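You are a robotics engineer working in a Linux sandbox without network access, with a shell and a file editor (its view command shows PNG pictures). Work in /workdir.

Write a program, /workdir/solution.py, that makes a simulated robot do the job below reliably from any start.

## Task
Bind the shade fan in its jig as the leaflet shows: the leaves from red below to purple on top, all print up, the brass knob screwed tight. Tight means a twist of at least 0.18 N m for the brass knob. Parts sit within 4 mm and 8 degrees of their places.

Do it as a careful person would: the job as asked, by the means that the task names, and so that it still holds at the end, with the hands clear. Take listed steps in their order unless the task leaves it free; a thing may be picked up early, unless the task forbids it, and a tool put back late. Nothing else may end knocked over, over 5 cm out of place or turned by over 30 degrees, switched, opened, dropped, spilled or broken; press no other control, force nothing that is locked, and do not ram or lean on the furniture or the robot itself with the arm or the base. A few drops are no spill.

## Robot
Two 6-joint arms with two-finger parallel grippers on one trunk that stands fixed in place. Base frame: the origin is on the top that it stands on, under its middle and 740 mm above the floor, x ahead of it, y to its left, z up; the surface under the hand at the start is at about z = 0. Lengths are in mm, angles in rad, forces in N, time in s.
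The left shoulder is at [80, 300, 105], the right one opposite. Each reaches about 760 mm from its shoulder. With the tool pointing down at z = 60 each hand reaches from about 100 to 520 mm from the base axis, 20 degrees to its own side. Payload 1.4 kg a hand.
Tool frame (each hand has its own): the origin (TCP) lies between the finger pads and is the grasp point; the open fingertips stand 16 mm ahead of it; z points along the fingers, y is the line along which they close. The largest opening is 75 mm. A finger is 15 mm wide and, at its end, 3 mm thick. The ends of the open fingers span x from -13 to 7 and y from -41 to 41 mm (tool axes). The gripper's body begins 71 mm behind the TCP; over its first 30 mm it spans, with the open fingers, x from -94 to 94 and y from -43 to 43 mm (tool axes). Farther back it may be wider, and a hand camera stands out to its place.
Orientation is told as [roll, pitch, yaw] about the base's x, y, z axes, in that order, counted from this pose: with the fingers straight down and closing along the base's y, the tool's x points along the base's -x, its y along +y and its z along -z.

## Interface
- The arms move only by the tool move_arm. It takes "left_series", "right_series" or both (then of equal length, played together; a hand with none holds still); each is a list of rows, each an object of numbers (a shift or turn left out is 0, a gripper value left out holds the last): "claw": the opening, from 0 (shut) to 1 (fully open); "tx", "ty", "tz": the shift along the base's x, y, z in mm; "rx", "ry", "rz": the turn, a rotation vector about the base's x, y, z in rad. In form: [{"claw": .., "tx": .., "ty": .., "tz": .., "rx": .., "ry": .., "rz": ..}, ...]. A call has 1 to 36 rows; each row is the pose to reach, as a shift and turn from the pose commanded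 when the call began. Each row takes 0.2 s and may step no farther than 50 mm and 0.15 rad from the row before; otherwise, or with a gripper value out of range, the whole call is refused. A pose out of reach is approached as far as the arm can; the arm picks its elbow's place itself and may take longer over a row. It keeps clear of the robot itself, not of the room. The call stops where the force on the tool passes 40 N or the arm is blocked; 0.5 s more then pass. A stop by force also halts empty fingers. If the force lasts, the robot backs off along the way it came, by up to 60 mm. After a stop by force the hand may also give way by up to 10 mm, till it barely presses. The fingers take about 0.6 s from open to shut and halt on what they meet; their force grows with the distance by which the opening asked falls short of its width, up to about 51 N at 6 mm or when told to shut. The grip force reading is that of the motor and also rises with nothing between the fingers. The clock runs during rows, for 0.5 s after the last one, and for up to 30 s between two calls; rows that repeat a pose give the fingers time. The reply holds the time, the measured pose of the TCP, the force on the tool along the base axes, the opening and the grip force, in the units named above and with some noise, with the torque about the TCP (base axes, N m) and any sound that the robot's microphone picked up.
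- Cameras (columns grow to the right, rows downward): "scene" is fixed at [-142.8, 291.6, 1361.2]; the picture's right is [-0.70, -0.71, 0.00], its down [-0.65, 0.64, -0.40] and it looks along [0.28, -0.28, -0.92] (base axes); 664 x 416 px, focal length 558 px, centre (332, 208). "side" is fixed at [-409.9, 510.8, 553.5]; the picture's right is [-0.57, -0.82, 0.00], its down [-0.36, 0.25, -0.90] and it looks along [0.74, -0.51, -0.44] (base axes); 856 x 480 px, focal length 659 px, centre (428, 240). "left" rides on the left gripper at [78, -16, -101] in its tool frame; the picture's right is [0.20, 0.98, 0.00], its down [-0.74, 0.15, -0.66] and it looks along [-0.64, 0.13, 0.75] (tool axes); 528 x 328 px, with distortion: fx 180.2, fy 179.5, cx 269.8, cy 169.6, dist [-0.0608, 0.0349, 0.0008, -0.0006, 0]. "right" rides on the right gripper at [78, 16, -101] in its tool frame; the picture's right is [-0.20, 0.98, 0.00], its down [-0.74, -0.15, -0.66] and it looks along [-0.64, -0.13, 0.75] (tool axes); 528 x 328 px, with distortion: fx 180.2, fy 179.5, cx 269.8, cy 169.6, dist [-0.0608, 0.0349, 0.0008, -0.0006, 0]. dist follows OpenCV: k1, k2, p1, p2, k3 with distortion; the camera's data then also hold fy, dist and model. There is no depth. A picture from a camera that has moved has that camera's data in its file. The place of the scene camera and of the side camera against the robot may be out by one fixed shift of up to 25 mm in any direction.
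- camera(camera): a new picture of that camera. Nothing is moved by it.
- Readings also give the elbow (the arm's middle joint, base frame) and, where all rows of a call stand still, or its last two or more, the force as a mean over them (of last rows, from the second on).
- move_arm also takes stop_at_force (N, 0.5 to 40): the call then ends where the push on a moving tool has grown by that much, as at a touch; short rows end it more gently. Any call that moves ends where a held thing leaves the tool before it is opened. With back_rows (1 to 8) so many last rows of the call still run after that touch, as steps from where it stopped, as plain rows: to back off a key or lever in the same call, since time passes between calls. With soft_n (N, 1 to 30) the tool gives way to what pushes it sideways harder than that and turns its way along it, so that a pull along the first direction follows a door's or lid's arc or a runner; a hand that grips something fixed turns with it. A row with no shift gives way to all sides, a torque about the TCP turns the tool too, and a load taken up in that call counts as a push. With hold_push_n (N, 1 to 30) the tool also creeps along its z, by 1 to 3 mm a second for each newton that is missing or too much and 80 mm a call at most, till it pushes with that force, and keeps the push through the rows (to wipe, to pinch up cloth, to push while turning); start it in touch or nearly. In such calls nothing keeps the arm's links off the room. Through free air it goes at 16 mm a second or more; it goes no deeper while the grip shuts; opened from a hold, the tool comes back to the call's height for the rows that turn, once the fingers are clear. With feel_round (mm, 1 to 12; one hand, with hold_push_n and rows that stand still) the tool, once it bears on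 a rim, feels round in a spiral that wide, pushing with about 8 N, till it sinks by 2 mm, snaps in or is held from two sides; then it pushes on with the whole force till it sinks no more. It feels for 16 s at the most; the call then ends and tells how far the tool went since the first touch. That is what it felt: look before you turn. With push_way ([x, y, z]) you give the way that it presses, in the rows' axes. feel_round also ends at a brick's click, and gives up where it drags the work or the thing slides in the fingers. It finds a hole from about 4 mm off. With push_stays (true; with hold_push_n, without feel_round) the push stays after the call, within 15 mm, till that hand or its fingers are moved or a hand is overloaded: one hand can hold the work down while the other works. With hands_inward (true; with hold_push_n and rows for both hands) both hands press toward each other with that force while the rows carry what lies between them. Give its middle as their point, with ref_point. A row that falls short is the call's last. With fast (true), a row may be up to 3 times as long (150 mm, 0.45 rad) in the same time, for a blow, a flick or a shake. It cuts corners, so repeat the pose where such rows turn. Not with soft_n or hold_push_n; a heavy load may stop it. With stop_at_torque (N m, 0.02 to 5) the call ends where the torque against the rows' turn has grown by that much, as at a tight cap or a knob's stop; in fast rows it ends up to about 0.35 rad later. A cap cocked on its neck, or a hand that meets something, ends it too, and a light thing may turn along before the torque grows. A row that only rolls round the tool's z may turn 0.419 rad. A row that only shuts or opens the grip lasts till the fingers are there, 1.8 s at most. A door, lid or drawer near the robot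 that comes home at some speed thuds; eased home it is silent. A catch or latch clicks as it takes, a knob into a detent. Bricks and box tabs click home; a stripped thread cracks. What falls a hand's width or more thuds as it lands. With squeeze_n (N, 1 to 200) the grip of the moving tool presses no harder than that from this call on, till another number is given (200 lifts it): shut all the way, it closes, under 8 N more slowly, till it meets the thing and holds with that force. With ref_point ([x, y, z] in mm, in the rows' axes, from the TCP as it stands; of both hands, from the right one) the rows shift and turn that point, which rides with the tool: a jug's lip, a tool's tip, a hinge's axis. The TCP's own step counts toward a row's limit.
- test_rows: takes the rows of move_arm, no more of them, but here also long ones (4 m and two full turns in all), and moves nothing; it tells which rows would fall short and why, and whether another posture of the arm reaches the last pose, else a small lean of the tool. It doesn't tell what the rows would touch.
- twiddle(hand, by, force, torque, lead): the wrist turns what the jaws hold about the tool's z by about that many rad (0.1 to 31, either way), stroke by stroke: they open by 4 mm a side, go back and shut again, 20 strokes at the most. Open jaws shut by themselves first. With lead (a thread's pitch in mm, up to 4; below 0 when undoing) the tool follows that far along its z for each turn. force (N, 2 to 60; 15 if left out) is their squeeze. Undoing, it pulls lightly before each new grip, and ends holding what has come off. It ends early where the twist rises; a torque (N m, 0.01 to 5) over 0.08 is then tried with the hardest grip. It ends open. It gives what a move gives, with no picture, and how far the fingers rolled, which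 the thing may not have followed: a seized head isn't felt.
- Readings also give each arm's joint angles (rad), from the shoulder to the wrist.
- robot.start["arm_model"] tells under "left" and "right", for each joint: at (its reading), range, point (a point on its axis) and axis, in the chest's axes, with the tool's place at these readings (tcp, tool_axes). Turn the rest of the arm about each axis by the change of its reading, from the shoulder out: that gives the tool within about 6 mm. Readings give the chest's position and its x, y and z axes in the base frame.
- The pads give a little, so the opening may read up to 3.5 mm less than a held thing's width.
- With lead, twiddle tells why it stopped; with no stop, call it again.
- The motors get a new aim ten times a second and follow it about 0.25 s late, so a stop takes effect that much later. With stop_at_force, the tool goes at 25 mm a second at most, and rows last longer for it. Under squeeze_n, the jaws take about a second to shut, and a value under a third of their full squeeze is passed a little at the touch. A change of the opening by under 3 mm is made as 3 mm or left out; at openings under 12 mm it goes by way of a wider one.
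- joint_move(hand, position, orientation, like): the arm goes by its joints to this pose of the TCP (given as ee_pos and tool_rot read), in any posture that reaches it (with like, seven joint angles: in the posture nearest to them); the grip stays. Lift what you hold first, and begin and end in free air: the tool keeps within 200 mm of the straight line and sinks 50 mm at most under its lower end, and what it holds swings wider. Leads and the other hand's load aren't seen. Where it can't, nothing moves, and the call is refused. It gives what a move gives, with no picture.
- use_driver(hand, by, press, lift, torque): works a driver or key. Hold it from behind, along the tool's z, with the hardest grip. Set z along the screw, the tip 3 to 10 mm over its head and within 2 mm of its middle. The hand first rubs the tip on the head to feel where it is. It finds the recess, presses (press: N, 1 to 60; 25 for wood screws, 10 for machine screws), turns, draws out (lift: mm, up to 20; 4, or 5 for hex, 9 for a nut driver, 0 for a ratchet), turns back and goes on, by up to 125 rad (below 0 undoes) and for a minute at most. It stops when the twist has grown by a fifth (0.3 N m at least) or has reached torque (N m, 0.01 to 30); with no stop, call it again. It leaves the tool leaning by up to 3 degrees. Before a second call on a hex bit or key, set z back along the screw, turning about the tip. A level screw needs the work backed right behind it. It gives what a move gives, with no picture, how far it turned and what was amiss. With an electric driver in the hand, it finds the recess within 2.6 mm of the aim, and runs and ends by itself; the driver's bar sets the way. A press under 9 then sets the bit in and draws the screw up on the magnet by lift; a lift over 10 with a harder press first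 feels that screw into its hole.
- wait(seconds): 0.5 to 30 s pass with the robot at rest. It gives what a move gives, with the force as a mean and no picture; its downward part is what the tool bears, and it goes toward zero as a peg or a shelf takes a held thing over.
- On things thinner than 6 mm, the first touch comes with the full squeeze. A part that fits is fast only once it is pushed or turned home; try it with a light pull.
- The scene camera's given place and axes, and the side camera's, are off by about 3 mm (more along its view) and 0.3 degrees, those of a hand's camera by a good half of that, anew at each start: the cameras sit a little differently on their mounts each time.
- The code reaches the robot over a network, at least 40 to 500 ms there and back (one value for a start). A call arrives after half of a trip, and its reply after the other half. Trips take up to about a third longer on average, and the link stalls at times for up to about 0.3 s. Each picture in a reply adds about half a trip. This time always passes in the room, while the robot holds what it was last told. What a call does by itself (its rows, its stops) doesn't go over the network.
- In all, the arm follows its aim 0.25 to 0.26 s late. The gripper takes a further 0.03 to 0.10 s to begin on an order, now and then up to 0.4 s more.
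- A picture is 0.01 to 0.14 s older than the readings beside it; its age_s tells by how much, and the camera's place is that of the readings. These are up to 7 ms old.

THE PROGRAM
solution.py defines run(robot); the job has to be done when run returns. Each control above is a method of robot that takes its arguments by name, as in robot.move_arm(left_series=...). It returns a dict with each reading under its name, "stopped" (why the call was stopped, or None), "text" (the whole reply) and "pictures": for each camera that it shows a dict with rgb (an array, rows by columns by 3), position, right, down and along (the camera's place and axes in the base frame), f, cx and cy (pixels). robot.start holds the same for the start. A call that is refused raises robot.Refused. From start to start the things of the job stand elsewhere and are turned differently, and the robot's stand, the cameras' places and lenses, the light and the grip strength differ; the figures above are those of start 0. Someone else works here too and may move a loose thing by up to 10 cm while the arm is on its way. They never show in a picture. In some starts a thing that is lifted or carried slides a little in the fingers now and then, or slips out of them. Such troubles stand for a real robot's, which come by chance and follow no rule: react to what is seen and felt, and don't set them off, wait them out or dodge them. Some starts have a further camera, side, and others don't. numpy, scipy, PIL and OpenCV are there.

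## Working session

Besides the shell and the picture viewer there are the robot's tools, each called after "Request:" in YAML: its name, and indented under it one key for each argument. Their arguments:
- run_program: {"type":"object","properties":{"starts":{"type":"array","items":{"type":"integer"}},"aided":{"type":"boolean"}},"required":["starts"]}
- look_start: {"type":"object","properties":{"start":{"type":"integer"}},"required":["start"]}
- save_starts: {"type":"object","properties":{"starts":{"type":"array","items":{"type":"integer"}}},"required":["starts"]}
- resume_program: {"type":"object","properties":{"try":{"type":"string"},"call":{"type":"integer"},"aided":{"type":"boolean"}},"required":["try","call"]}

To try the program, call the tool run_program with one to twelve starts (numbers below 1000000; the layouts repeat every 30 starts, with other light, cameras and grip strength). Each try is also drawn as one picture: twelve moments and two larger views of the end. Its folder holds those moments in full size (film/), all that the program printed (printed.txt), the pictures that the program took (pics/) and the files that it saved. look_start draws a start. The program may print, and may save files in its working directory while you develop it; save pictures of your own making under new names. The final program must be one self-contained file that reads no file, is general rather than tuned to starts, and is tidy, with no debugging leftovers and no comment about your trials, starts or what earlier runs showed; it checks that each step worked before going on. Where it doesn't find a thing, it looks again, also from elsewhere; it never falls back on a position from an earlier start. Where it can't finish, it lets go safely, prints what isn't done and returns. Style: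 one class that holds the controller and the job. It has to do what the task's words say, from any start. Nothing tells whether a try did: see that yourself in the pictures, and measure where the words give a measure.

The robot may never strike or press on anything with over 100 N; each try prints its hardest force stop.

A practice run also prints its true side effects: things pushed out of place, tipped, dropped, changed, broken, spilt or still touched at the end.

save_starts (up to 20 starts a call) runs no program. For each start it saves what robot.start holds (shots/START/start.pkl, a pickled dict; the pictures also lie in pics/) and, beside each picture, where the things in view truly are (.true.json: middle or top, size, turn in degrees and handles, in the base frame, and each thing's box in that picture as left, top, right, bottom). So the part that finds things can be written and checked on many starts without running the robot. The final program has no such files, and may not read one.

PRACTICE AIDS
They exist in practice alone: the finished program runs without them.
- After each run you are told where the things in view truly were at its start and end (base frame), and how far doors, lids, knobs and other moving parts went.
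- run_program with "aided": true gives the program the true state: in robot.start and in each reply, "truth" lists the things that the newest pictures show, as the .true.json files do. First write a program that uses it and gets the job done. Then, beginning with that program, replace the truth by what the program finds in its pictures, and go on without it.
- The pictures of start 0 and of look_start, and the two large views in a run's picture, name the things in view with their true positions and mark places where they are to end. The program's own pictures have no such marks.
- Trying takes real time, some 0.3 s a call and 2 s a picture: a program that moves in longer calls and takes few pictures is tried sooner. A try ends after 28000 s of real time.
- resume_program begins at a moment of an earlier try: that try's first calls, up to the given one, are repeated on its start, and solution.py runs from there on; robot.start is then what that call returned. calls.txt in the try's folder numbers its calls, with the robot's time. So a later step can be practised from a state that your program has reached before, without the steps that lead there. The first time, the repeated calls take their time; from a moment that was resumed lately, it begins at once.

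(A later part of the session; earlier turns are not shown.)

```bash
cd /workdir && sed -n 480,830p src/d_job.py
```

```text
        onward = [option for option in onward if option[0] < np.inf]
        ranked = []
        for cost, T in sorted(places, key=lambda place: place[0]):
            if len(ranked) > 8 and cost > ranked[8][0] - 10:
                break
            cost += self.hindrance(name, self.hand, T @ self.held)
            if cost < np.inf:
                cost += min([300] + [more + self.strain(hand, T @ grip) for more, hand, grip in onward])
                ranked = sorted(ranked + [(cost, T)], key=lambda place: place[0])
        return [T for _, T in ranked[:12]]

    # ------------------------------------------------------------ taking and leaving

    def overhang(self, grip):
        """How far the fingertips stand out below a thing that is held like this."""
        return max(0, -apply(grip, TIPS)[:, 2].min())

    def take(self, name, grip):
        self.tried.append((self.hand, self.places[name] @ grip))
        opening = max(34, width_of(name) + 18)
        self.travel(self.places[name] @ grip, opening=75)
        T = self.refind(self.look(), name)
        if self.strain(self.hand, T @ grip) == np.inf or not self.passes(T @ grip, self.margin / 2):
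            raise RuntimeError('the %s cannot be taken like this' % name)
        self.go(shift(z=35) @ T @ grip, opening=opening)
        T = self.refind(self.look(), name, NEAR)
        on_table = T[2, 3] < 8 and name != 'back cover'
        self.poise(shift(z=self.overhang(grip) * on_table) @ T @ grip, 7)
        self.dip(10 if on_table else 7)
        held = inv(T) @ self.tool(self.hand)
        held[:3, 3] -= held[:3, 1] * (held[:3, 1] @ (held[:3, 3] - grip[:3, 3]))
        self.grip(0, squeeze_n=35)
        if abs(self.opening() - width_of(name) + 1) > 2.6:
            raise RuntimeError('the fingers missed the %s' % name)
        self.load, self.held = name, held
        self.rise()
        self.find_load(self.look())

    def let_go(self):
        self.grip(max(34, width_of(self.load) + 18))
        self.load = self.held = None
        self.rise()

    def put_down(self):
        """Leaves the load where it can be taken anew."""
        for T in self.resting_places():
            on_table = T[2, 3] < 8
            if self.passes(T @ self.held, self.margin / 2):
                self.travel(T @ self.held)
                self.find_load(self.look())
                self.go(shift(z=25) @ T @ self.held)
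                self.go(shift(z=self.overhang(self.held) * on_table - 2) @ T @ self.held, pace=5)
                self.places[self.load] = T
                return self.let_go()
        raise LookupError('there is no room to put the %s down' % self.load)

    # ------------------------------------------------------------ working in the jig

    def survey(self, name, grip):
        """With the empty hand: finds the post, and the jig as it shows from where this thing will go on."""
        seat = shift(z=8) @ self.goal(name, self.hand, grip) @ grip
        self.travel(self.places['jig'] @ seat, opening=75)
        self.refind(self.look(), 'jig')
        if self.layers:
            aside = shift(*(self.post - apply(seat, (30, 0, 12)))[:2], 8) @ seat
            if self.strain(self.hand, self.places['jig'] @ aside) < 45:
                self.go(self.places['jig'] @ aside)
            view = self.look()
            jig = self.find_top(view)
            tip = fit(view, 'post', lambda eye: post_shape(self.layers, eye), jig @ pose(t=self.post),
                      (.005, .005, .001, 1, 1, .1), (3, 2, 2))
            if tip.share > .5:
                self.post[:2] += .8 * (apply(inv(jig), tip.pose[:3, 3]) - self.post)[:2]
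        if name == 'knob':
            return self.survey_stroke(grip)
        self.go(self.places['jig'] @ seat)
        self.refind(self.look(), 'jig', NEAR)

    def survey_stroke(self, grip):
        """With the empty hand: where the tip of the post shows from each part of a stroke that turns the knob."""
        yaws, tips = [], []
        while not yaws or not all(self.passes(self.turned(yaw) @ grip, self.margin / 2) for yaw in yaws[-1:] + yaws[:-1:3]):
            yaws = self.sweep(self.hand, grip)
            if len(yaws) < 5:
                raise RuntimeError('the hand cannot turn the knob')
        marks = np.linspace(yaws[-1], yaws[0], len(yaws) // 6 + 3)
        for yaw in marks:
            seat = self.places['jig'] @ self.on_post(self.post[2] + 8, yaw) @ grip
            if tips:
                self.go(seat)
            else:
                self.travel(seat, opening=75)
                self.go(self.refind(self.look(), 'jig') @ self.on_post(self.post[2] + 8, yaw) @ grip)
            tips.append(apply(self.refind(self.look(), 'jig', NEAR), self.post))
        curve = np.polyfit(marks, tips, 2)
        self.stroke = [pose(self.places['jig'][:3, :3] @ turn(UP * yaw), np.polyval(curve, yaw)) for yaw in yaws]

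    def approach(self, goal):
        """Brings the load over the jig."""
        self.travel(self.places['jig'] @ goal @ self.held)
        self.find_load(self.look())
        self.go(self.places['jig'] @ shift(z=14) @ goal @ self.held)
        self.watch()

    def check_reach(self):
        if self.placing(self.load, self.hand, self.held) == np.inf:
            raise RuntimeError('the %s has shifted too far in the fingers' % self.load)

    def seat_cover(self):
        """Lowers the back cover between the jig's pins."""
        self.approach(shift(z=self.post[2]))
        marks = np.array([(-64, 0, 0), (60, 0, 0)])
        for height in (72, 42):
            for _ in range(6):
                self.check_reach()
                self.go(self.places['jig'] @ shift(z=height) @ self.held, pace=12, settle=True)
                if abs(apply(self.watch(), marks) - marks)[:, :2].max() < 1.4:
                    break
        self.go(self.places['jig'] @ shift(z=SEAT - 3) @ self.held, pace=6)

    def align(self, goal, hole, belief, drift):
        """Settles where a dip has good odds to bring the hole onto the post; tells where it will land, and from what height."""
        odds = cv2.GaussianBlur(belief, (0, 0), 3)
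        best = SPOTS[np.unravel_index(odds.argmax(), odds.shape)]
        for attempt in range(10):
            self.check_reach()
            point = apply(inv(self.held), hole)
            self.poise(self.places['jig'] @ shift(*best - drift) @ goal @ self.held, 4.5, point)
            seen = self.watch()
            off, q = apply(seen, hole) - self.post, self.joints(self.hand)
            before, after = (apply(inv(self.places['jig']) @ forward(self.arm, p), point)
                             for p in (q, self.dipped(q, off[2] + 1, point)))
            landing = (off + after - before)[:2] + drift
            worth = odds.flat[norm(SPOTS - landing, axis=2).argmin()] / odds.max()
            swing = abs(apply(seen, (PINS[0][0], 0, 0))[1]) if self.load != 'knob' else 0
            if worth > .85 - .05 * attempt and swing < 1.6 + .06 * attempt and 1 < off[2] < 9:
                break
        return landing, off[2]

    def touch(self, goal, hole, belief, drift=0):
        """Dips the load toward the post: where its hole should land, where it has got to, and its height by the joints."""
        landing, height = self.align(goal, hole, belief, drift)
        self.dip(height + 7.5, apply(inv(self.held), hole))
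        landed = apply(self.watch(), hole) - self.post
        return landing, landed, apply(self.tool(self.hand) @ inv(self.held), hole)[2]

    def back_off(self):
        self.go(shift(z=12) @ forward(self.arm, self.aims[self.hand]), pace=6)
        self.watch()

    def thread(self, goal):
        """Brings the load's hole onto the post; each miss tells where the post is not.

        The camera shows the load a little too far away. The knob sinks only a little, so it first
        touches the tip beside its hole to learn that height."""
        self.approach(goal)
        sight = apply(goal @ self.held, self.mounts[self.hand][:3, 3]) - self.post
        knob, drift, tips = self.load == 'knob', np.zeros(2), []
        belief = belief_round(-.8 * sight[:2] / sight[2], 1.3 if knob else .9)
        hole = np.zeros(3) if knob else HOLE
        if knob:
            tips.append(self.touch(goal, hole, belief_round(7 * (goal @ self.held)[:2, 1], 2.5))[2])
            self.back_off()
        for _ in range(20 if knob else 12):
            landing, landed, height = self.touch(goal, hole, belief, drift)
            if (height < np.median(tips) - 1.5) if knob else (landed[2] < np.median(tips + [-1]) - 2.4):
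                return shift(*landed[:2]) @ goal
            tips.append(height if knob else landed[2])
            belief *= 1 - .85 / (1 + np.exp((norm(SPOTS - landed[:2], axis=2) - 1.1) / .25))
            drift = np.clip(drift + .4 * (landed[:2] - landing), -1.5, 1.5)
            self.back_off()
        raise RuntimeError('the %s does not go onto the post' % self.load)

    def lay_plate(self):
        """Threads a leaf or the front cover and lowers it onto the stack."""
        aim = self.thread(self.goal(self.load, self.hand, self.held))
        low = SEAT + THICK * self.layers + self.overhang(self.held) + 1 - self.post[2]
        if low < -10:
            start = self.joints(self.hand)
            q = lean_to_reach(self.arm, self.places['jig'] @ shift(z=low) @ aim @ self.held)
            self.move([q + np.clip(3 * (q - start), -abs(STICTION), abs(STICTION))], pace=5)

    def check_plate(self, name, above):
        """Makes sure that this plate lies flat in its place on the stack."""
        place = shift(z=SEAT + THICK * self.layers)
        self.top = None
        for height in (12, 40):
            self.go(self.places['jig'] @ shift(z=height) @ above, opening=75)
            view = self.look()
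            jig = fit(view, 'jig', shape_of('jig', self.layers + 1), self.places['jig'], *NEAR)
            found = fit(view, name, shape_of(name), jig.pose @ place, (.04, .03, .02, 2.5, 2, 2.5), (8, 3, 2, 2))
            self.places['jig'], self.places[name] = jig.pose, found.pose
            off = apply(inv(jig.pose) @ found.pose, body_of(name)) - apply(place, body_of(name))
            if jig.share > .5 and is_good(view, name, found) and abs(off[:, :2]).max() < 3.6 and off[:, 2].max() < 2.8:
                return
        raise RuntimeError('the %s does not lie right' % name)

    def route(self, grip, z=0):
        """Joint angles for a stroke that turns the knob; grip: the tool's pose at the tip of the post."""
        return [lean_to_reach(self.arm, T @ shift(z=z) @ grip) for T in self.stroke]

    def start_knob(self):
        """Sets the knob on the post and gives it its first turn."""
        self.bias = np.clip(apply(inv(self.held), (0, 0, 6))[1], -3.5, 3.5)
        self.thread(self.on_post(self.post[2], yaw_of(inv(self.places['jig']) @ self.stroke[0])))
        route = self.route(inv(self.stroke[0]) @ self.tool(self.hand), -4)
        self.move(route)
        try:
            view = self.look()
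            knob = self.find_load(view)
            jig = shift(*(self.stroke[-1] - self.stroke[0])[:3, 3]) @ self.places['jig']
            jig = fit(view, 'jig', self.shape('jig'), jig, *NEAR).pose
            if norm((apply(inv(jig), knob[:3, 3]) - self.post)[:2]) > 4:
                raise RuntimeError('the knob has slid off the post')
        except RuntimeError:
            self.move(route[::-1])
            raise
        self.grip(50)
        self.places.update(jig=jig, knob=knob)
        self.load = self.held = None

    def knob_gap(self):
        """How far the knob stands above the front cover."""
        view = self.look()
        jig = self.refind(view, 'jig', NEAR)
        found = fit(view, 'knob', knob_shape, jig @ self.on_post(62, 0), (.01, .01, .001, .7, .7, 3), (6, 2, 2))
        self.places['knob'] = found.pose
        x, y, z = apply(inv(jig), found.pose[:3, 3])
        if not is_good(view, 'knob', found) or norm((x, y) - self.post[:2]) > 3:
            raise RuntimeError('the knob is not on the post')
        return z - SEAT - THICK * self.layers

    def twist(self):
        return self.now[self.hand + '_moment'][2]

    def tighten(self, route, enough):
        """Turns slowly till the twist rises, then on in small steps; tells whether it got to be enough."""
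        steps = [a + (b - a) * part for a, b in zip(route, route[1:]) for part in (1 / 3, 2 / 3, 1)][:36]
        self.now = self.robot.move_arm(**self.series(steps), stop_at_torque=.2)
        self.aims[self.hand] = self.joints(self.hand) if self.now['stopped'] else steps[-1]
        if self.now['stopped'] and abs(self.joints(self.hand) - route[-1])[5] > .25:
            axis = shift(y=self.bias)
            start = forward(self.arm, self.aims[self.hand]) @ axis
            for angle in np.arange(1, 17) * .02:
                self.play([lean_to_reach(self.arm, start @ level(0, 0, 0, angle) @ inv(axis))] * 3)
                if self.twist() > enough:
                    return True
        return False

    def screw_knob(self):
        """Turns the knob down with a light grip that slips at the end, then tight with a firm one."""
        grip = pose(DOWN) @ shift(0, -self.bias, -16)
        self.survey_stroke(grip)
        tips, turned, gaps, friction = -4, 0, [9], [.05]
        while turned < 90:
            gaps.append(self.knob_gap())
            drift = .5 * (apply(self.places['jig'], self.post) - self.stroke[0][:3, 3])
            self.stroke = [shift(*drift) @ T for T in self.stroke]
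            firm = max(gaps[-3:]) < .6 or turned > 42
            self.move(self.route(grip, tips + 3 * (turned < 9))[:1], pace=8, settle=True, opening=44)
            self.grip(0, squeeze_n=200 if firm else 12)
            route = self.route(grip, tips)
            turned += STRIDE * (len(route) - 1)
            missed = self.opening() - 2 * KNOB_RADIUS
            if abs(missed) > 2.6:
                tips += 2 * np.sign(missed)
            elif not firm:
                self.move(route[1:])
                friction += [self.twist()] * int(gaps[-1] > 1.5)
            elif self.tighten(route, .29 + np.clip(np.median(friction), .03, .15)):
                self.grip(50)
                self.go(shift(z=12) @ forward(self.arm, self.aims[self.hand]))
                if self.knob_gap() > 3:
                    raise RuntimeError('the knob jams above the cover')
                return
            self.grip(50)
            reached = np.argmin([norm(q - self.aims[self.hand]) for q in route])
            self.move(self.route(grip, 4)[reached::-1])
        raise LookupError('the knob does not get tight')

    # ------------------------------------------------------------ the whole job

    def fit_in(self, name):
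        """One go at a thing; tells whether it is in, or has only been put down within better reach."""
        self.locate(name)
        if name == 'knob' and norm(apply(inv(self.places['jig']), self.places[name][:3, 3]) - self.post + 5 * UP) < 9:
            self.use(max(HANDS, key=lambda hand: len(self.sweep(hand, grip_at((0, 0, 0), 0, 0, 16)))))
            self.screw_knob()
            return True
        grip, direct = self.plan(name)
        if direct:
            self.survey(name, grip)
        self.take(name, grip)
        if not direct or self.placing(name, self.hand, self.held) == np.inf:
            self.put_down()
            return False
        if name == 'knob':
            self.start_knob()
            self.screw_knob()
            return True
        above = self.goal(name, self.hand, grip) @ grip
        self.seat_cover() if name == 'back cover' else self.lay_plate()
        self.places[name] = self.places['jig'] @ shift(z=SEAT + THICK * self.layers)
        self.let_go()
        self.check_plate(name, above)
        del self.places[name]
        self.layers += 1
        return True

    def recover(self):
        """Gets the hand empty and up in the air."""
        self.top = None
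        self.grip(None)
        if self.load and self.opening() < 2.5:
            self.places[self.load] = level(*self.tool(self.hand)[:2, 3], 0, 0)
            self.load = self.held = None
        if self.load:
            self.rise()
            self.put_down()
        else:
            self.grip(min(75, max(34, self.opening() + 14)))
            self.rise()

    def add(self, name):
        self.tried, self.barred, self.margin, trouble = [], [], 9, None
        for _ in range(20):
            try:
                if trouble:
                    self.recover()
                    self.locate('jig')
                trouble = None
                if self.fit_in(name):
                    return
            except (RuntimeError, self.robot.Refused) as error:
                trouble = error
        raise LookupError(trouble or 'the %s cannot be brought to the jig' % name)

    def run(self):
        try:
            self.explore()
            for name in PLATES + ['knob']:
                self.add(name)
        except (LookupError, RuntimeError, self.robot.Refused) as error:
            print('Not done: %s (%s).' % (', '.join((PLATES + ['knob'])[self.layers:]), error))
        for _ in range(3):
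            try:
                self.recover()
                return self.park()
            except (LookupError, RuntimeError, self.robot.Refused) as error:
                print('The hand is not clear yet (%s).' % error)
```

```bash
cd /workdir && cat src/x_dev.py src/x_run.py lib.py ed.py t12.py tr.py; ls runs
```

```text
import pickle,time
np.set_printoptions(suppress=True,linewidth=220,precision=1)
def six(T): return np.r_[T[:3,3],np.degrees(Rotation.from_matrix(T[:3,:3]).as_euler('xyz'))]
def overlay(view,fits,name=None,scale=2):
    im=view.image[:,:,::-1].astype(np.uint8)
    im=cv2.resize(im,None,fx=scale,fy=scale,interpolation=cv2.INTER_CUBIC)
    for f in fits:
        for p,h in zip(getattr(f,'uv',[]),getattr(f,'hits',[])):
            cv2.circle(im,tuple(np.round(((p+.5)*scale-.5)*8).astype(int)),8,(0,255,0) if h>.3 else (255,0,255),-1,cv2.LINE_AA,3)
    if name: cv2.imwrite(name,im)
    return im

import traceback,copy
_fit=fit;DEV=None
def fit(view,name,shape,guess,spread,reaches=(12,5,2,2)):
    f=_fit(view,name,shape,guess,spread,reaches)
    if DEV is not None and hasattr(view,'d'):
        view.d['fits'].append(dict(name=name,guess=guess,spread=spread,reaches=reaches,pose=f.pose,score=f.score,share=f.share,uv=getattr(f,'uv',[]),hits=getattr(f,'hits',[])))
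        DEV.note('      fit',name,f.pose,'d',inv(guess)@f.pose,'%.0f %.2f %.2f'%(f.score,f.share,getattr(f,'tall',0)))
    return f
STATE=('aims','mounts','hand','parked','places','scene_shift','bare','clutter','layers','top','stroke','post','load','held','tried','bias','barred','margin')
class Dev(FanBinder):
    def __init__(s,robot):
        s.f=open('log.txt','w');s.rec=[];s.n=0;s.truth={};s.events=[];s.states={}
        outer=s
        class R:
            start=robot.start;Refused=robot.Refused
            def __getattr__(_,k):
                def f(**a):
                    outer.n+=1
                    r=getattr(robot,k)(**a)
                    if r.get('stopped'): outer.note('STOPPED',k,r['stopped'])
                    if k=='test_rows':
                        x=r.get(outer.hand+' hand would fall short')
                        if x: outer.note('   short',outer.hand,str(x)[:160])
                    else:
                        x=[l for l in r['text'].split('\n') if not l.startswith(('left_','right_','chest','clock','taken','stopped')) and 'joints allow' not in l]
                        if x and k!='camera': outer.note('TEXT',k,str(x)[:200])
                    if k=='camera':
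                        outer.pic=r['pictures'][a['camera']]
                        outer.seen={t['name'].replace(' shade leaf','').replace('binding ','').replace('brass ',''):t for t in r.get('truth',[])};outer.truth.update(outer.seen)
                    return r
                return f
        if robot.start['clock']>0:
            st=pickle.load(open('/workdir/resume.pkl','rb'))
            s.robot,s.now=R(),robot.start;s.__dict__.update(st)
        else: super().__init__(R())
    def note(s,*w):
        print(s.n,'%.0f'%s.now['clock'],*[six(x) if getattr(x,'shape',0)==(4,4) else '%.2f'%x if isinstance(x,float) else x for x in w],file=s.f,flush=True)
    def tr(s,name):
        t=s.seen.get(name);return '' if not t else 'TRUE %s %s tilt %s z %s'%(t['centre'],t.get('yaw'),t.get('tilt'),t.get('foot_top_z'))
    def record(s,v,hand):
        v.d=dict(n=s.n,hand=hand,tool=getattr(v,'tool',None),pose=v.pose,opening=s.opening(),q={h:s.joints(h) for h in HANDS},layers=s.layers,load=s.load,held=s.held,fits=[],truth=s.seen,places=dict(s.places))
        s.rec.append(v.d);return v
    def look(s): return s.record(super().look(),s.hand)
    def overview(s,p=None): return super().overview(p) if p else s.record(super().overview(),'scene')
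    def explore(s):
        if s.clutter is None:
            super().explore();s.note('PLACES',s.scene_shift[:2,3],{k:tuple(np.round(six(T)[[0,1,5]]).astype(int).tolist()) for k,T in s.places.items()})
    def add(s,name):
        if name=='knob' or PLATES.index(name)>=s.layers: super().add(name)
    def locate(s,name):
        super().locate(name);s.note('LOCATED',name,s.hand,s.places[name],s.tr(name))
    def plan(s,name):
        g,d=super().plan(name);s.note('PLAN',name,s.hand,g,d);return g,d
    def take(s,name,grip):
        super().take(name,grip);s.note('TOOK',name,s.opening(),inv(grip)@s.held)
    def put_down(s):
        n=s.load;super().put_down();s.note('PUT',n,s.places[n]);s.events.append('put '+n)
    def survey(s,name,grip):
        super().survey(name,grip);s.note('  post',s.post)
    def watch(s):
        T=super().watch();s.note('  watch',s.load,apply(T,(0,0,0) if s.load=='knob' else HOLE)-s.post,T,'held',s.held,s.now[s.hand+'_ft_force'],s.tr('knob') if s.load=='knob' else '');return T
    def dip(s,depth,point=(0,0,0)):
        super().dip(depth,point);s.note('  DIP',depth,s.now[s.hand+'_ft_force'])
    def survey_stroke(s,g):
        super().survey_stroke(g);s.note('STROKE',len(s.stroke),[T[:3,3]-s.stroke[0][:3,3] for T in s.stroke[::5]])
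    def thread(s,g):
        n=s.n;g=super().thread(g);s.note('THREADED',s.load,s.n-n);return g
    def check_plate(s,name,above):
        try: super().check_plate(name,above)
        finally: s.note('CHECK',name,inv(s.places['jig'])@s.places[name],s.tr(name))
    def knob_gap(s):
        g=super().knob_gap();s.note('KNOB',g,s.tr('knob'),s.tr('jig'));return g
    def grip(s,o,**k):
        if s.layers==9 and o==50: s.note('  END',s.now[s.hand+'_moment'],s.now[s.hand+'_ft_force'],s.opening())
        super().grip(o,**k)
    def touch(s,*a):
        r=super().touch(*a);s.note('  TOUCH',*r);return r
    def twist(s):
        t=super().twist();s.note('   twist',float(t),'J6',float(s.joints(s.hand)[5]));return t
    def tighten(s,route,enough):
        m=s.now[s.hand+'_moment'];r=super().tighten(route,enough);s.note('TIGHTEN',r,float(enough),s.opening(),float(abs(s.joints(s.hand)-route[0])[5]),m,s.now[s.hand+'_moment']);return r
    def fit_in(s,name):
        s.states[s.n]=copy.deepcopy({k:getattr(s,k) for k in STATE+('arms',)})
        s.note('BEGIN',name)
        try: return super().fit_in(name)
        except Exception as e:
            s.note('TROUBLE',name,repr(e),'@',[f.name for f in traceback.extract_tb(e.__traceback__)][2:]);s.events.append('%s: %s'%(name,str(e)[:50]));raise
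    def recover(s):
        try: super().recover()
        except Exception as e: s.note('TROUBLE recover',repr(e));raise
def run(robot):
    global DEV
    t0=time.time();s=DEV=Dev(robot)
    try: s.run()
    finally:
        pickle.dump(s.rec,open('rec.pkl','wb'));pickle.dump(s.states,open('states.pkl','wb'))
        print('layers',s.layers,'wall %.0f cpu %.0f'%(time.time()-t0,time.process_time()),s.events[:6])
import pickle,glob,os
for _f in('a_geo','b_vis','c_find','x_dev'): exec(open(f'/workdir/src/{_f}.py').read())
from mont import mont
def rec(run): return {v.n:v for v in pickle.load(open(glob.glob(f'/workdir/runs/{run}/rec.pkl')[0],'rb'))}
def rect(v,T,x0,x1,y0,y1,z,k=6,gamma=1):
    X,Y=np.meshgrid(np.arange(x0,x1,1/k),np.arange(y1,y0,-1/k))
    im=sample(v,project(v,apply(T,np.stack([X,Y,0*X+z],-1))))
    im=(255*(im/255)**gamma).astype(np.uint8)[:,:,::-1].copy()
    for x in range(int(x0)//10*10+10,int(x1),10):
        cv2.line(im,(int((x-x0)*k),0),(int((x-x0)*k),6 if x else 14),(255,0,0))
    for y in range(int(y0)//10*10+10,int(y1),10):
        cv2.line(im,(0,int((y1-y)*k)),(6 if y else 14,int((y1-y)*k)),(255,0,0))
    return im
if os.path.exists('/workdir/v/a.png'): os.remove('/workdir/v/a.png')
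from dev import load
def recs(run):
    R=pickle.load(open(f'/workdir/runs/{run}/rec.pkl','rb'))
    fs=sorted(f for f in glob.glob(f'/workdir/runs/{run}/pics/*.png') if '/000_' not in f)
    fs.sort(key=lambda f:int(f.split('/')[-1].split('_')[0]))
    for d,f in zip(R[::-1],fs[::-1]): d['file']=f
    return R
def view_of(run,d,mask=True):
    p=load(d['file']);v=make_view(p);v.tool=d.get('tool');v.d=d
    if mask and d.get('hand') in('left','right'): cover_gripper(v,v.tool,d['opening'])
    return v
def show(run,ns,box=(150,0,400,230),cols=4,scale=1.6,dots=True,gamma=.8):
    D={d['n']:d for d in recs(run)};ims=[]
    for n in ns:
        v=view_of(run,D[n]);v.image=255*(v.image/255)**gamma
        im=overlay(v,[SimpleNamespace(**f) for f in D[n]['fits']] if dots else [],scale=scale)
        ims.append(im[int(box[1]*scale):int(box[3]*scale),int(box[0]*scale):int(box[2]*scale)])
    mont(ims,cols,'/workdir/v/a.png',labels=ns)

def nm(t): return {'binding jig':'jig','brass knob':'knob'}.get(t['name'],t['name'].replace(' shade leaf',''))
NAMES=['jig','back cover','red','orange','yellow','green','teal','blue','purple','front cover','knob']
def sub(path,pairs):
    s=open(path).read()
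    for a,b in pairs:
        assert s.count(a)==1,(path,a[:60],s.count(a))
        s=s.replace(a,b)
    open(path,'w').write(s)
def between(path,a,b,new):
    s=open(path).read();i=s.index(a);j=s.index(b,i) if b else len(s)
    open(path,'w').write(s[:i]+new+s[j:])
from lib import *
from tr import *
import sys
exec(open('src/d_job.py').read())
OFF=pickle.load(open('off.pkl','rb'))
class Rb:
    Refused=KeyError
    def __init__(s,st): s.start=st
    def camera(s,camera): return s.start
    def test_rows(s,**a):
        assert len(list(a.values())[0])<=36
        return {}
class F(FanBinder):
    def play(s,route,*a,**k): s.aims[s.hand]=route[-1].copy();s.parked.discard(s.hand)
    def spot(s,v,n): return [(1,shift(*OFF[s.k])@s.P[n])]
    def locate(s,n): s.places[n]=s.P[n]
for k in map(int,sys.argv[1:]):
    st=start(k);T={nm(t):t for t in truth(k) if 'size' in t}
    s=F(Rb(st));s.k=k;s.P={n:level(*t['centre'][:2],t['foot_top_z'][0]+(12 if t['tilt']>5 else 0),np.radians(t['yaw'])) for n,t in T.items()}
    t0=time.time();s.explore();out=[]
    for n in PLATES+['knob']:
        s.tried=[];s.margin=9
        for a in range(3):
            try: g,d=s.plan(n)
            except RuntimeError as e: out.append(str(e));break
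            U=s.places[n]@g;h=s.hindrance(n,s.hand,U);tilt=np.degrees(np.arcsin(g[2,0]));pl=s.placing(n,s.hand,g)
            if h>35 or abs(tilt)>20 or not d or (pl>35): out.append('%s %s t%.0f h%.0f p%.0f'%(n[:5],s.hand[0],tilt,h,pl))
            if d: break
            s.load,s.held=n,g;R=s.resting_places();s.load=None
            if not R: out.append('NOROOM');break
            s.places[n]=R[0];out.append('->%s'%six(R[0])[[0,1,5]])
        del s.places[n];s.layers+=1
    print(k,'%.0fs'%(time.time()-t0),'; '.join(out),flush=True)
import json,glob,pickle
def truth(s):
    th={}
    for f in sorted(glob.glob(f'shots/{s}/pics/*.true.json')):
        for t in json.load(open(f))['things']:
            k=(t['name'],tuple(t['centre']))
            if k not in th: th[k]=t
    return list(th.values())
def start(s): return pickle.load(open(f'shots/{s}/start.pkl','rb'))
003_start1
004_start0
005_start0
006_start1
006_start14
006_start20
007_start1
007_start17
008_start0
008_start17
009_start0
009_start29
009_start5
010_start0
011_start0
012_start0
013_start0
014_start0
015_start15
015_start29
015_start5
015_start7
016_start0
016_start15
016_start29
016_start5
016_start7
016_start9
017_start0
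018_start1
018_start15
018_start2
018_start3
018_start4
018_start6
```

```bash
cd /workdir && for r in runs/016_* runs/018_*; do echo $r; grep -a "layers" $r/printed.txt | cut -c1-400; tail -1 $r/log.txt | cut -c1-60; ls $r/pics | wc -l; done; nproc; free -g | head -2; df -h /workdir | tail -1
```

```text
runs/016_start0
layers 9 ['knob: the knob does not go onto the post', 'put knob']
856 1255 KNOB 1.33 TRUE [300.0, -138.0, 64.0] -90.0 tilt 0 z
654
runs/016_start15
layers 3 ['put back cover', 'put red', 'yellow: the yellow is out of reach']
211 283 TROUBLE yellow LookupError('the yellow is out of rea
118
runs/016_start29
layers 9 []
573 843 KNOB -0.53 TRUE [305.0, 445.0, 64.0] -167.0 tilt 0 z
400
runs/016_start5
layers 9 []
618 927 KNOB 0.52 TRUE [305.0, -105.0, 64.0] 82.0 tilt 0 z [
436
runs/016_start7
layers 9 ['put orange', 'put yellow', 'put blue', 'knob: the knob does not go onto the post', 'put knob']
901 1679 KNOB -4.33 TRUE [255.0, -106.0, 64.0] 159.0 tilt 0 
662
runs/016_start9
layers 9 ['back cover: the back cover cannot be taken like this', 'put red', 'put green', 'put teal', 'put front cover']
790 1063 KNOB 1.75 TRUE [194.0, 423.0, 64.0] 61.0 tilt 0 z [
444
runs/018_start1
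layers 0 wall 413 cpu 82 ['back cover: the back cover does not lie right', 'back cover: the jig is not where it was']
165 300       fit jig [ 338.9  732.4   -2.2   13.6   -5.7 -1
112
runs/018_start15
layers 9 wall 2390 cpu 91 ['put back cover', 'put red', 'put green', 'put teal', 'put front cover', 'front cover: the front cover does not lie right']
1191 1427 TROUBLE knob RuntimeError('the arm stopped: out of
768
runs/018_start2
layers 9 wall 2866 cpu 156 ['back cover: the jig is not where it was', 'put back cover', 'back cover: the arm stopped: stopped in row 6 (right hand): th', 'back cover: the jig is not where it was', 'put back cover', 'front cover: the front cover does not lie right']
1317 2106 TROUBLE knob RuntimeError('the knob cannot be take
566
runs/018_start3
layers 9 wall 15754 cpu 161 ['knob: the arm stopped: stopped in row 16 (right hand): t', 'knob: the knob does not go onto the post', 'put knob', 'knob: the knob does not go onto the post', 'put knob', 'knob: the fingers missed the knob']
3345 4356 TEXT move_arm ['stops so far: 1, the hardest at 42
2750
runs/018_start4
layers 9 wall 2476 cpu 49 ['back cover: the jig is not where it was', 'put back cover', 'knob: the arm stopped: stopped in row 20 (right hand): t', 'knob: the arm stopped: stopped in row 20 (right hand): t', 'knob: the arm stopped: stopped in row 17 (right hand): t', 'knob: the arm stopped: stopped in row 20 (right hand): t']
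847 1350 KNOB 0.04 TRUE [305.0, -56.0, 64.0] -23.0 tilt 0 z 
550
runs/018_start6
layers 2 wall 936 cpu 41 ['put orange', 'orange: the jig is not where it was', 'orange: the jig is not where it was', 'orange: the jig is not where it was', 'orange: the jig is not where it was', 'orange: the jig is not where it was']
383 723 TROUBLE orange RuntimeError('the jig is not where it
224
2
               total        used        free      shared  buff/cache   available
Mem:               3           0           3           0           0           3
/dev/vda        252G  3.5G   78G   5% /
```

```bash
cd /workdir && grep -an "knob\|KNOB\|TIGHTEN\|END\|STOPPED\|TROUBLE\|STROKE" runs/018_start4/log.txt | grep -av "  fit" | cut -c1-210 | tail -70
```

```text
804:552 842   watch knob [-0.8 -0.2  4.4] [-63.1  -1.6  71.4  -0.4  -0.8 166.7] held [   1.5    1.2   19.5  179.9    1.1 -134.8] [0.6, 0.5, -1.0] TRUE [304.0, -58.0, 80.0] 4.0 tilt 1 z [73.0, 86.0]
808:554 845   watch knob [-0.7 -0.4 -3.3] [-63.1  -1.8  63.7   0.3   0.4 166.7] held [   1.7    1.3   19.2  180.     1.1 -134.8] [-1.0, -0.5, -0.2] TRUE [304.0, -57.0, 72.0] 4.0 tilt 0 z [65.0, 78.0]
810:554 845 THREADED knob 38
813:556 850   END [0.11, 0.0, 0.09] [1.7, 1.1, 2.8] 27.20
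824:580 868 STROKE 21 [array([0., 0., 0.]), array([-1. ,  0.7, -1.8]), array([-1.7,  1.4, -2.5]), array([-2. ,  2. , -2.1]), array([-1.9,  2.5, -0.5])]
827:581 868 KNOB 5.81 TRUE [304.0, -56.0, 70.0] -149.0 tilt 0 z [63.0, 76.0] TRUE [305.0, -120.0, 32.0] -90.0 tilt 0 z [0.0, 64.0]
829:584 879   END [0.11, -0.02, 0.06] [1.1, 0.2, 3.4] 27.50
832:587 885 KNOB 5.10 TRUE [304.0, -56.0, 69.0] 58.0 tilt 0 z [63.0, 76.0] TRUE [305.0, -120.0, 32.0] -90.0 tilt 0 z [0.0, 64.0]
834:590 895   END [0.07, -0.02, 0.06] [-0.6, -1.0, 1.4] 27.50
837:593 902 KNOB 5.12 TRUE [304.0, -56.0, 69.0] -96.0 tilt 0 z [62.0, 75.0] TRUE [305.0, -120.0, 32.0] -90.0 tilt 0 z [0.0, 64.0]
839:596 912   END [0.06, -0.04, 0.06] [0.9, 0.4, 3.7] 27.20
842:599 918 KNOB 4.85 TRUE [304.0, -56.0, 69.0] 111.0 tilt 0 z [62.0, 75.0] TRUE [305.0, -120.0, 32.0] -90.0 tilt 0 z [0.0, 64.0]
844:602 929   END [-0.06, -0.05, 0.03] [1.2, 2.6, 2.7] 26.90
847:605 935 KNOB 4.18 TRUE [304.0, -55.0, 68.0] -43.0 tilt 0 z [62.0, 75.0] TRUE [305.0, -120.0, 32.0] -90.0 tilt 0 z [0.0, 64.0]
849:608 945   END [0.15, -0.03, 0.06] [1.1, 0.1, 2.0] 26.90
852:611 952 KNOB 4.03 TRUE [304.0, -55.0, 68.0] 164.0 tilt 0 z [61.0, 74.0] TRUE [305.0, -120.0, 32.0] -90.0 tilt 0 z [0.0, 64.0]
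854:614 962   END [0.18, -0.03, 0.06] [1.6, 1.4, 1.9] 26.90
857:617 968 KNOB 3.84 TRUE [304.0, -55.0, 67.0] 12.0 tilt 0 z [61.0, 74.0] TRUE [305.0, -120.0, 32.0] -90.0 tilt 0 z [0.0, 64.0]
859:620 978   END [0.14, -0.04, 0.07] [1.7, 1.0, 0.9] 27.20
862:623 985 KNOB 2.30 TRUE [304.0, -55.0, 67.0] -139.0 tilt 0 z [60.0, 73.0] TRUE [305.0, -120.0, 32.0] -90.0 tilt 0 z [0.0, 64.0]
864:626 996   END [0.11, 0.0, 0.03] [2.2, 0.4, 0.8] 27.20
867:629 1002 KNOB 3.12 TRUE [304.0, -55.0, 66.0] 70.0 tilt 0 z [60.0, 73.0] TRUE [305.0, -120.0, 32.0] -90.0 tilt 0 z [0.0, 64.0]
869:632 1012   END [0.08, -0.01, 0.06] [2.1, 0.5, 1.4] 27.20
872:635 1018 KNOB 2.81 TRUE [304.0, -55.0, 66.0] -82.0 tilt 0 z [60.0, 73.0] TRUE [305.0, -120.0, 32.0] -90.0 tilt 0 z [0.0, 64.0]
874:638 1028   END [0.15, -0.06, 0.03] [1.7, 0.4, 0.0] 27.50
877:641 1035 KNOB 1.44 TRUE [305.0, -55.0, 66.0] 126.0 tilt 0 z [59.0, 72.0] TRUE [305.0, -120.0, 32.0] -90.0 tilt 0 z [0.0, 64.0]
879:644 1045   END [0.0, -0.05, 0.05] [1.1, 1.2, 1.5] 27.50
882:647 1051 KNOB 0.80 TRUE [305.0, -55.0, 65.0] -27.0 tilt 0 z [59.0, 72.0] TRUE [305.0, -120.0, 32.0] -90.0 tilt 0 z [0.0, 64.0]
884:650 1062   END [0.12, -0.02, 0.03] [1.9, 2.0, 0.6] 27.50
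887:653 1069 KNOB 0.42 TRUE [304.0, -55.0, 65.0] -180.0 tilt 0 z [58.0, 71.0] TRUE [305.0, -120.0, 32.0] -90.0 tilt 0 z [0.0, 64.0]
889:656 1079   END [0.13, -0.05, 0.05] [0.6, -0.2, 2.8] 27.50
892:659 1085 KNOB 0.68 TRUE [304.0, -55.0, 64.0] 27.0 tilt 0 z [58.0, 71.0] TRUE [305.0, -120.0, 32.0] -90.0 tilt 0 z [0.0, 64.0]
894:662 1096   END [-0.05, 0.04, 0.18] [1.5, 2.2, 2.0] 27.50
897:665 1102 KNOB 0.48 TRUE [305.0, -55.0, 64.0] -8.0 tilt 0 z [58.0, 71.0] TRUE [305.0, -120.0, 32.0] -90.0 tilt 0 z [0.0, 64.0]
898:668 1107 STOPPED move_arm stopped in row 20 (right hand): the held thing left the tool; the commanded pose is now the measured one
899:668 1113 TROUBLE knob RuntimeError('the arm stopped: stopped in row 20 (right hand): the held thing left the tool; the commanded pose is now the measured one') @ ['screw_knob', 'move', 'play']
905:674 1122 BEGIN knob
908:677 1124 LOCATED knob right [301.5 -59.4  56.2  -0.    0.4 -89.4] TRUE [304.0, -55.0, 64.0] 6.0 tilt 0 z [58.0, 71.0]
919:699 1142 STROKE 21 [array([0., 0., 0.]), array([-1.7,  1. , -0.1]), array([-2.6,  1.9, -0.4]), array([-2.5,  2.5, -0.7]), array([-1.6,  3. , -1.2])]
922:700 1142 KNOB 1.19 TRUE [304.0, -55.0, 64.0] 6.0 tilt 0 z [58.0, 71.0] TRUE [305.0, -120.0, 32.0] -90.0 tilt 0 z [0.0, 64.0]
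923:703 1148 STOPPED move_arm stopped in row 20 (right hand): the held thing left the tool; the commanded pose is now the measured one
924:703 1153 TROUBLE knob RuntimeError('the arm stopped: stopped in row 20 (right hand): the held thing left the tool; the commanded pose is now the measured one') @ ['screw_knob', 'move', 'play']
930:709 1161 BEGIN knob
933:712 1163 LOCATED knob right [301.6 -59.   55.6  -0.4   0.2 -89.4] TRUE [304.0, -55.0, 64.0] -5.0 tilt 0 z [58.0, 71.0]
944:734 1181 STROKE 21 [array([0., 0., 0.]), array([-1.5,  1.1, -0. ]), array([-2.3,  2. , -0.1]), array([-2.3,  2.6, -0.4]), array([-1.5,  3.1, -0.8])]
947:735 1181 KNOB 1.24 TRUE [304.0, -55.0, 64.0] -5.0 tilt 0 z [58.0, 71.0] TRUE [305.0, -120.0, 32.0] -90.0 tilt 0 z [0.0, 64.0]
949:738 1192   END [0.0, -0.02, 0.25] [2.1, 0.9, 2.1] 27.20
952:741 1198 KNOB 0.22 TRUE [305.0, -56.0, 64.0] -9.0 tilt 0 z [58.0, 71.0] TRUE [305.0, -120.0, 32.0] -90.0 tilt 0 z [0.0, 64.0]
953:744 1204 STOPPED move_arm stopped in row 17 (right hand): the held thing left the tool; the commanded pose is now the measured one
954:744 1208 TROUBLE knob RuntimeError('the arm stopped: stopped in row 17 (right hand): the held thing left the tool; the commanded pose is now the measured one') @ ['screw_knob', 'move', 'play']
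960:750 1214 BEGIN knob
963:753 1217 LOCATED knob right [301.3 -59.2  55.9  -1.4   0.3 -89.3] TRUE [304.0, -55.0, 64.0] -10.0 tilt 0 z [58.0, 71.0]
974:775 1234 STROKE 21 [array([0., 0., 0.]), array([-1.9,  0.7,  0.2]), array([-2.7,  1.4,  0.3]), array([-2.6,  2.1,  0.1]), array([-1.5,  2.8, -0.3])]
977:776 1234 KNOB 1.35 TRUE [304.0, -55.0, 64.0] -10.0 tilt 0 z [58.0, 71.0] TRUE [305.0, -120.0, 32.0] -90.0 tilt 0 z [0.0, 64.0]
978:779 1240 STOPPED move_arm stopped in row 20 (right hand): the held thing left the tool; the commanded pose is now the measured one
979:779 1246 TROUBLE knob RuntimeError('the arm stopped: stopped in row 20 (right hand): the held thing left the tool; the commanded pose is now the measured one') @ ['screw_knob', 'move', 'play']
985:785 1255 BEGIN knob
988:788 1257 LOCATED knob right [302.  -58.5  54.4   0.4   1.5 -89.3] TRUE [304.0, -55.0, 64.0] -11.0 tilt 0 z [58.0, 71.0]
999:810 1274 STROKE 21 [array([0., 0., 0.]), array([-1.8,  0.8,  0.1]), array([-2.6,  1.7, -0.1]), array([-2.6,  2.6, -0.5]), array([-1.6,  3.5, -1.2])]
1002:811 1274 KNOB 1.12 TRUE [304.0, -55.0, 64.0] -11.0 tilt 0 z [58.0, 71.0] TRUE [305.0, -120.0, 32.0] -90.0 tilt 0 z [0.0, 64.0]
1004:814 1286   END [0.02, -0.03, 0.2] [1.1, 1.3, 1.6] 27.20
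1007:817 1292 KNOB 0.07 TRUE [305.0, -56.0, 64.0] -13.0 tilt 0 z [58.0, 71.0] TRUE [305.0, -120.0, 32.0] -90.0 tilt 0 z [0.0, 64.0]
1009:820 1302   END [0.02, -0.04, 0.23] [1.1, 0.5, 1.1] 26.90
1012:823 1309 KNOB 0.27 TRUE [305.0, -56.0, 64.0] -14.0 tilt 0 z [58.0, 71.0] TRUE [305.0, -120.0, 32.0] -90.0 tilt 0 z [0.0, 64.0]
1014:826 1319   END [-0.13, 0.04, 0.13] [1.8, 0.8, 3.3] 26.90
1017:829 1325 KNOB -0.38 TRUE [305.0, -56.0, 64.0] -14.0 tilt 0 z [58.0, 71.0] TRUE [305.0, -120.0, 32.0] -90.0 tilt 0 z [0.0, 64.0]
1018:832 1330 STOPPED move_arm stopped in row 3 (right hand): the torque grew by the amount asked; the commanded pose is now the measured one
1031:844 1347 TIGHTEN True 0.34 26.20 0.19 [0.0, 0.0, -0.02] [-0.12, 0.07, 0.34]
1032:844 1347   END [-0.12, 0.07, 0.34] [0.5, -0.3, -0.5] 26.20
1035:847 1350 KNOB 0.04 TRUE [305.0, -56.0, 64.0] -23.0 tilt 0 z [58.0, 71.0] TRUE [305.0, -120.0, 32.0] -90.0 tilt 0 z [0.0, 64.0]
```

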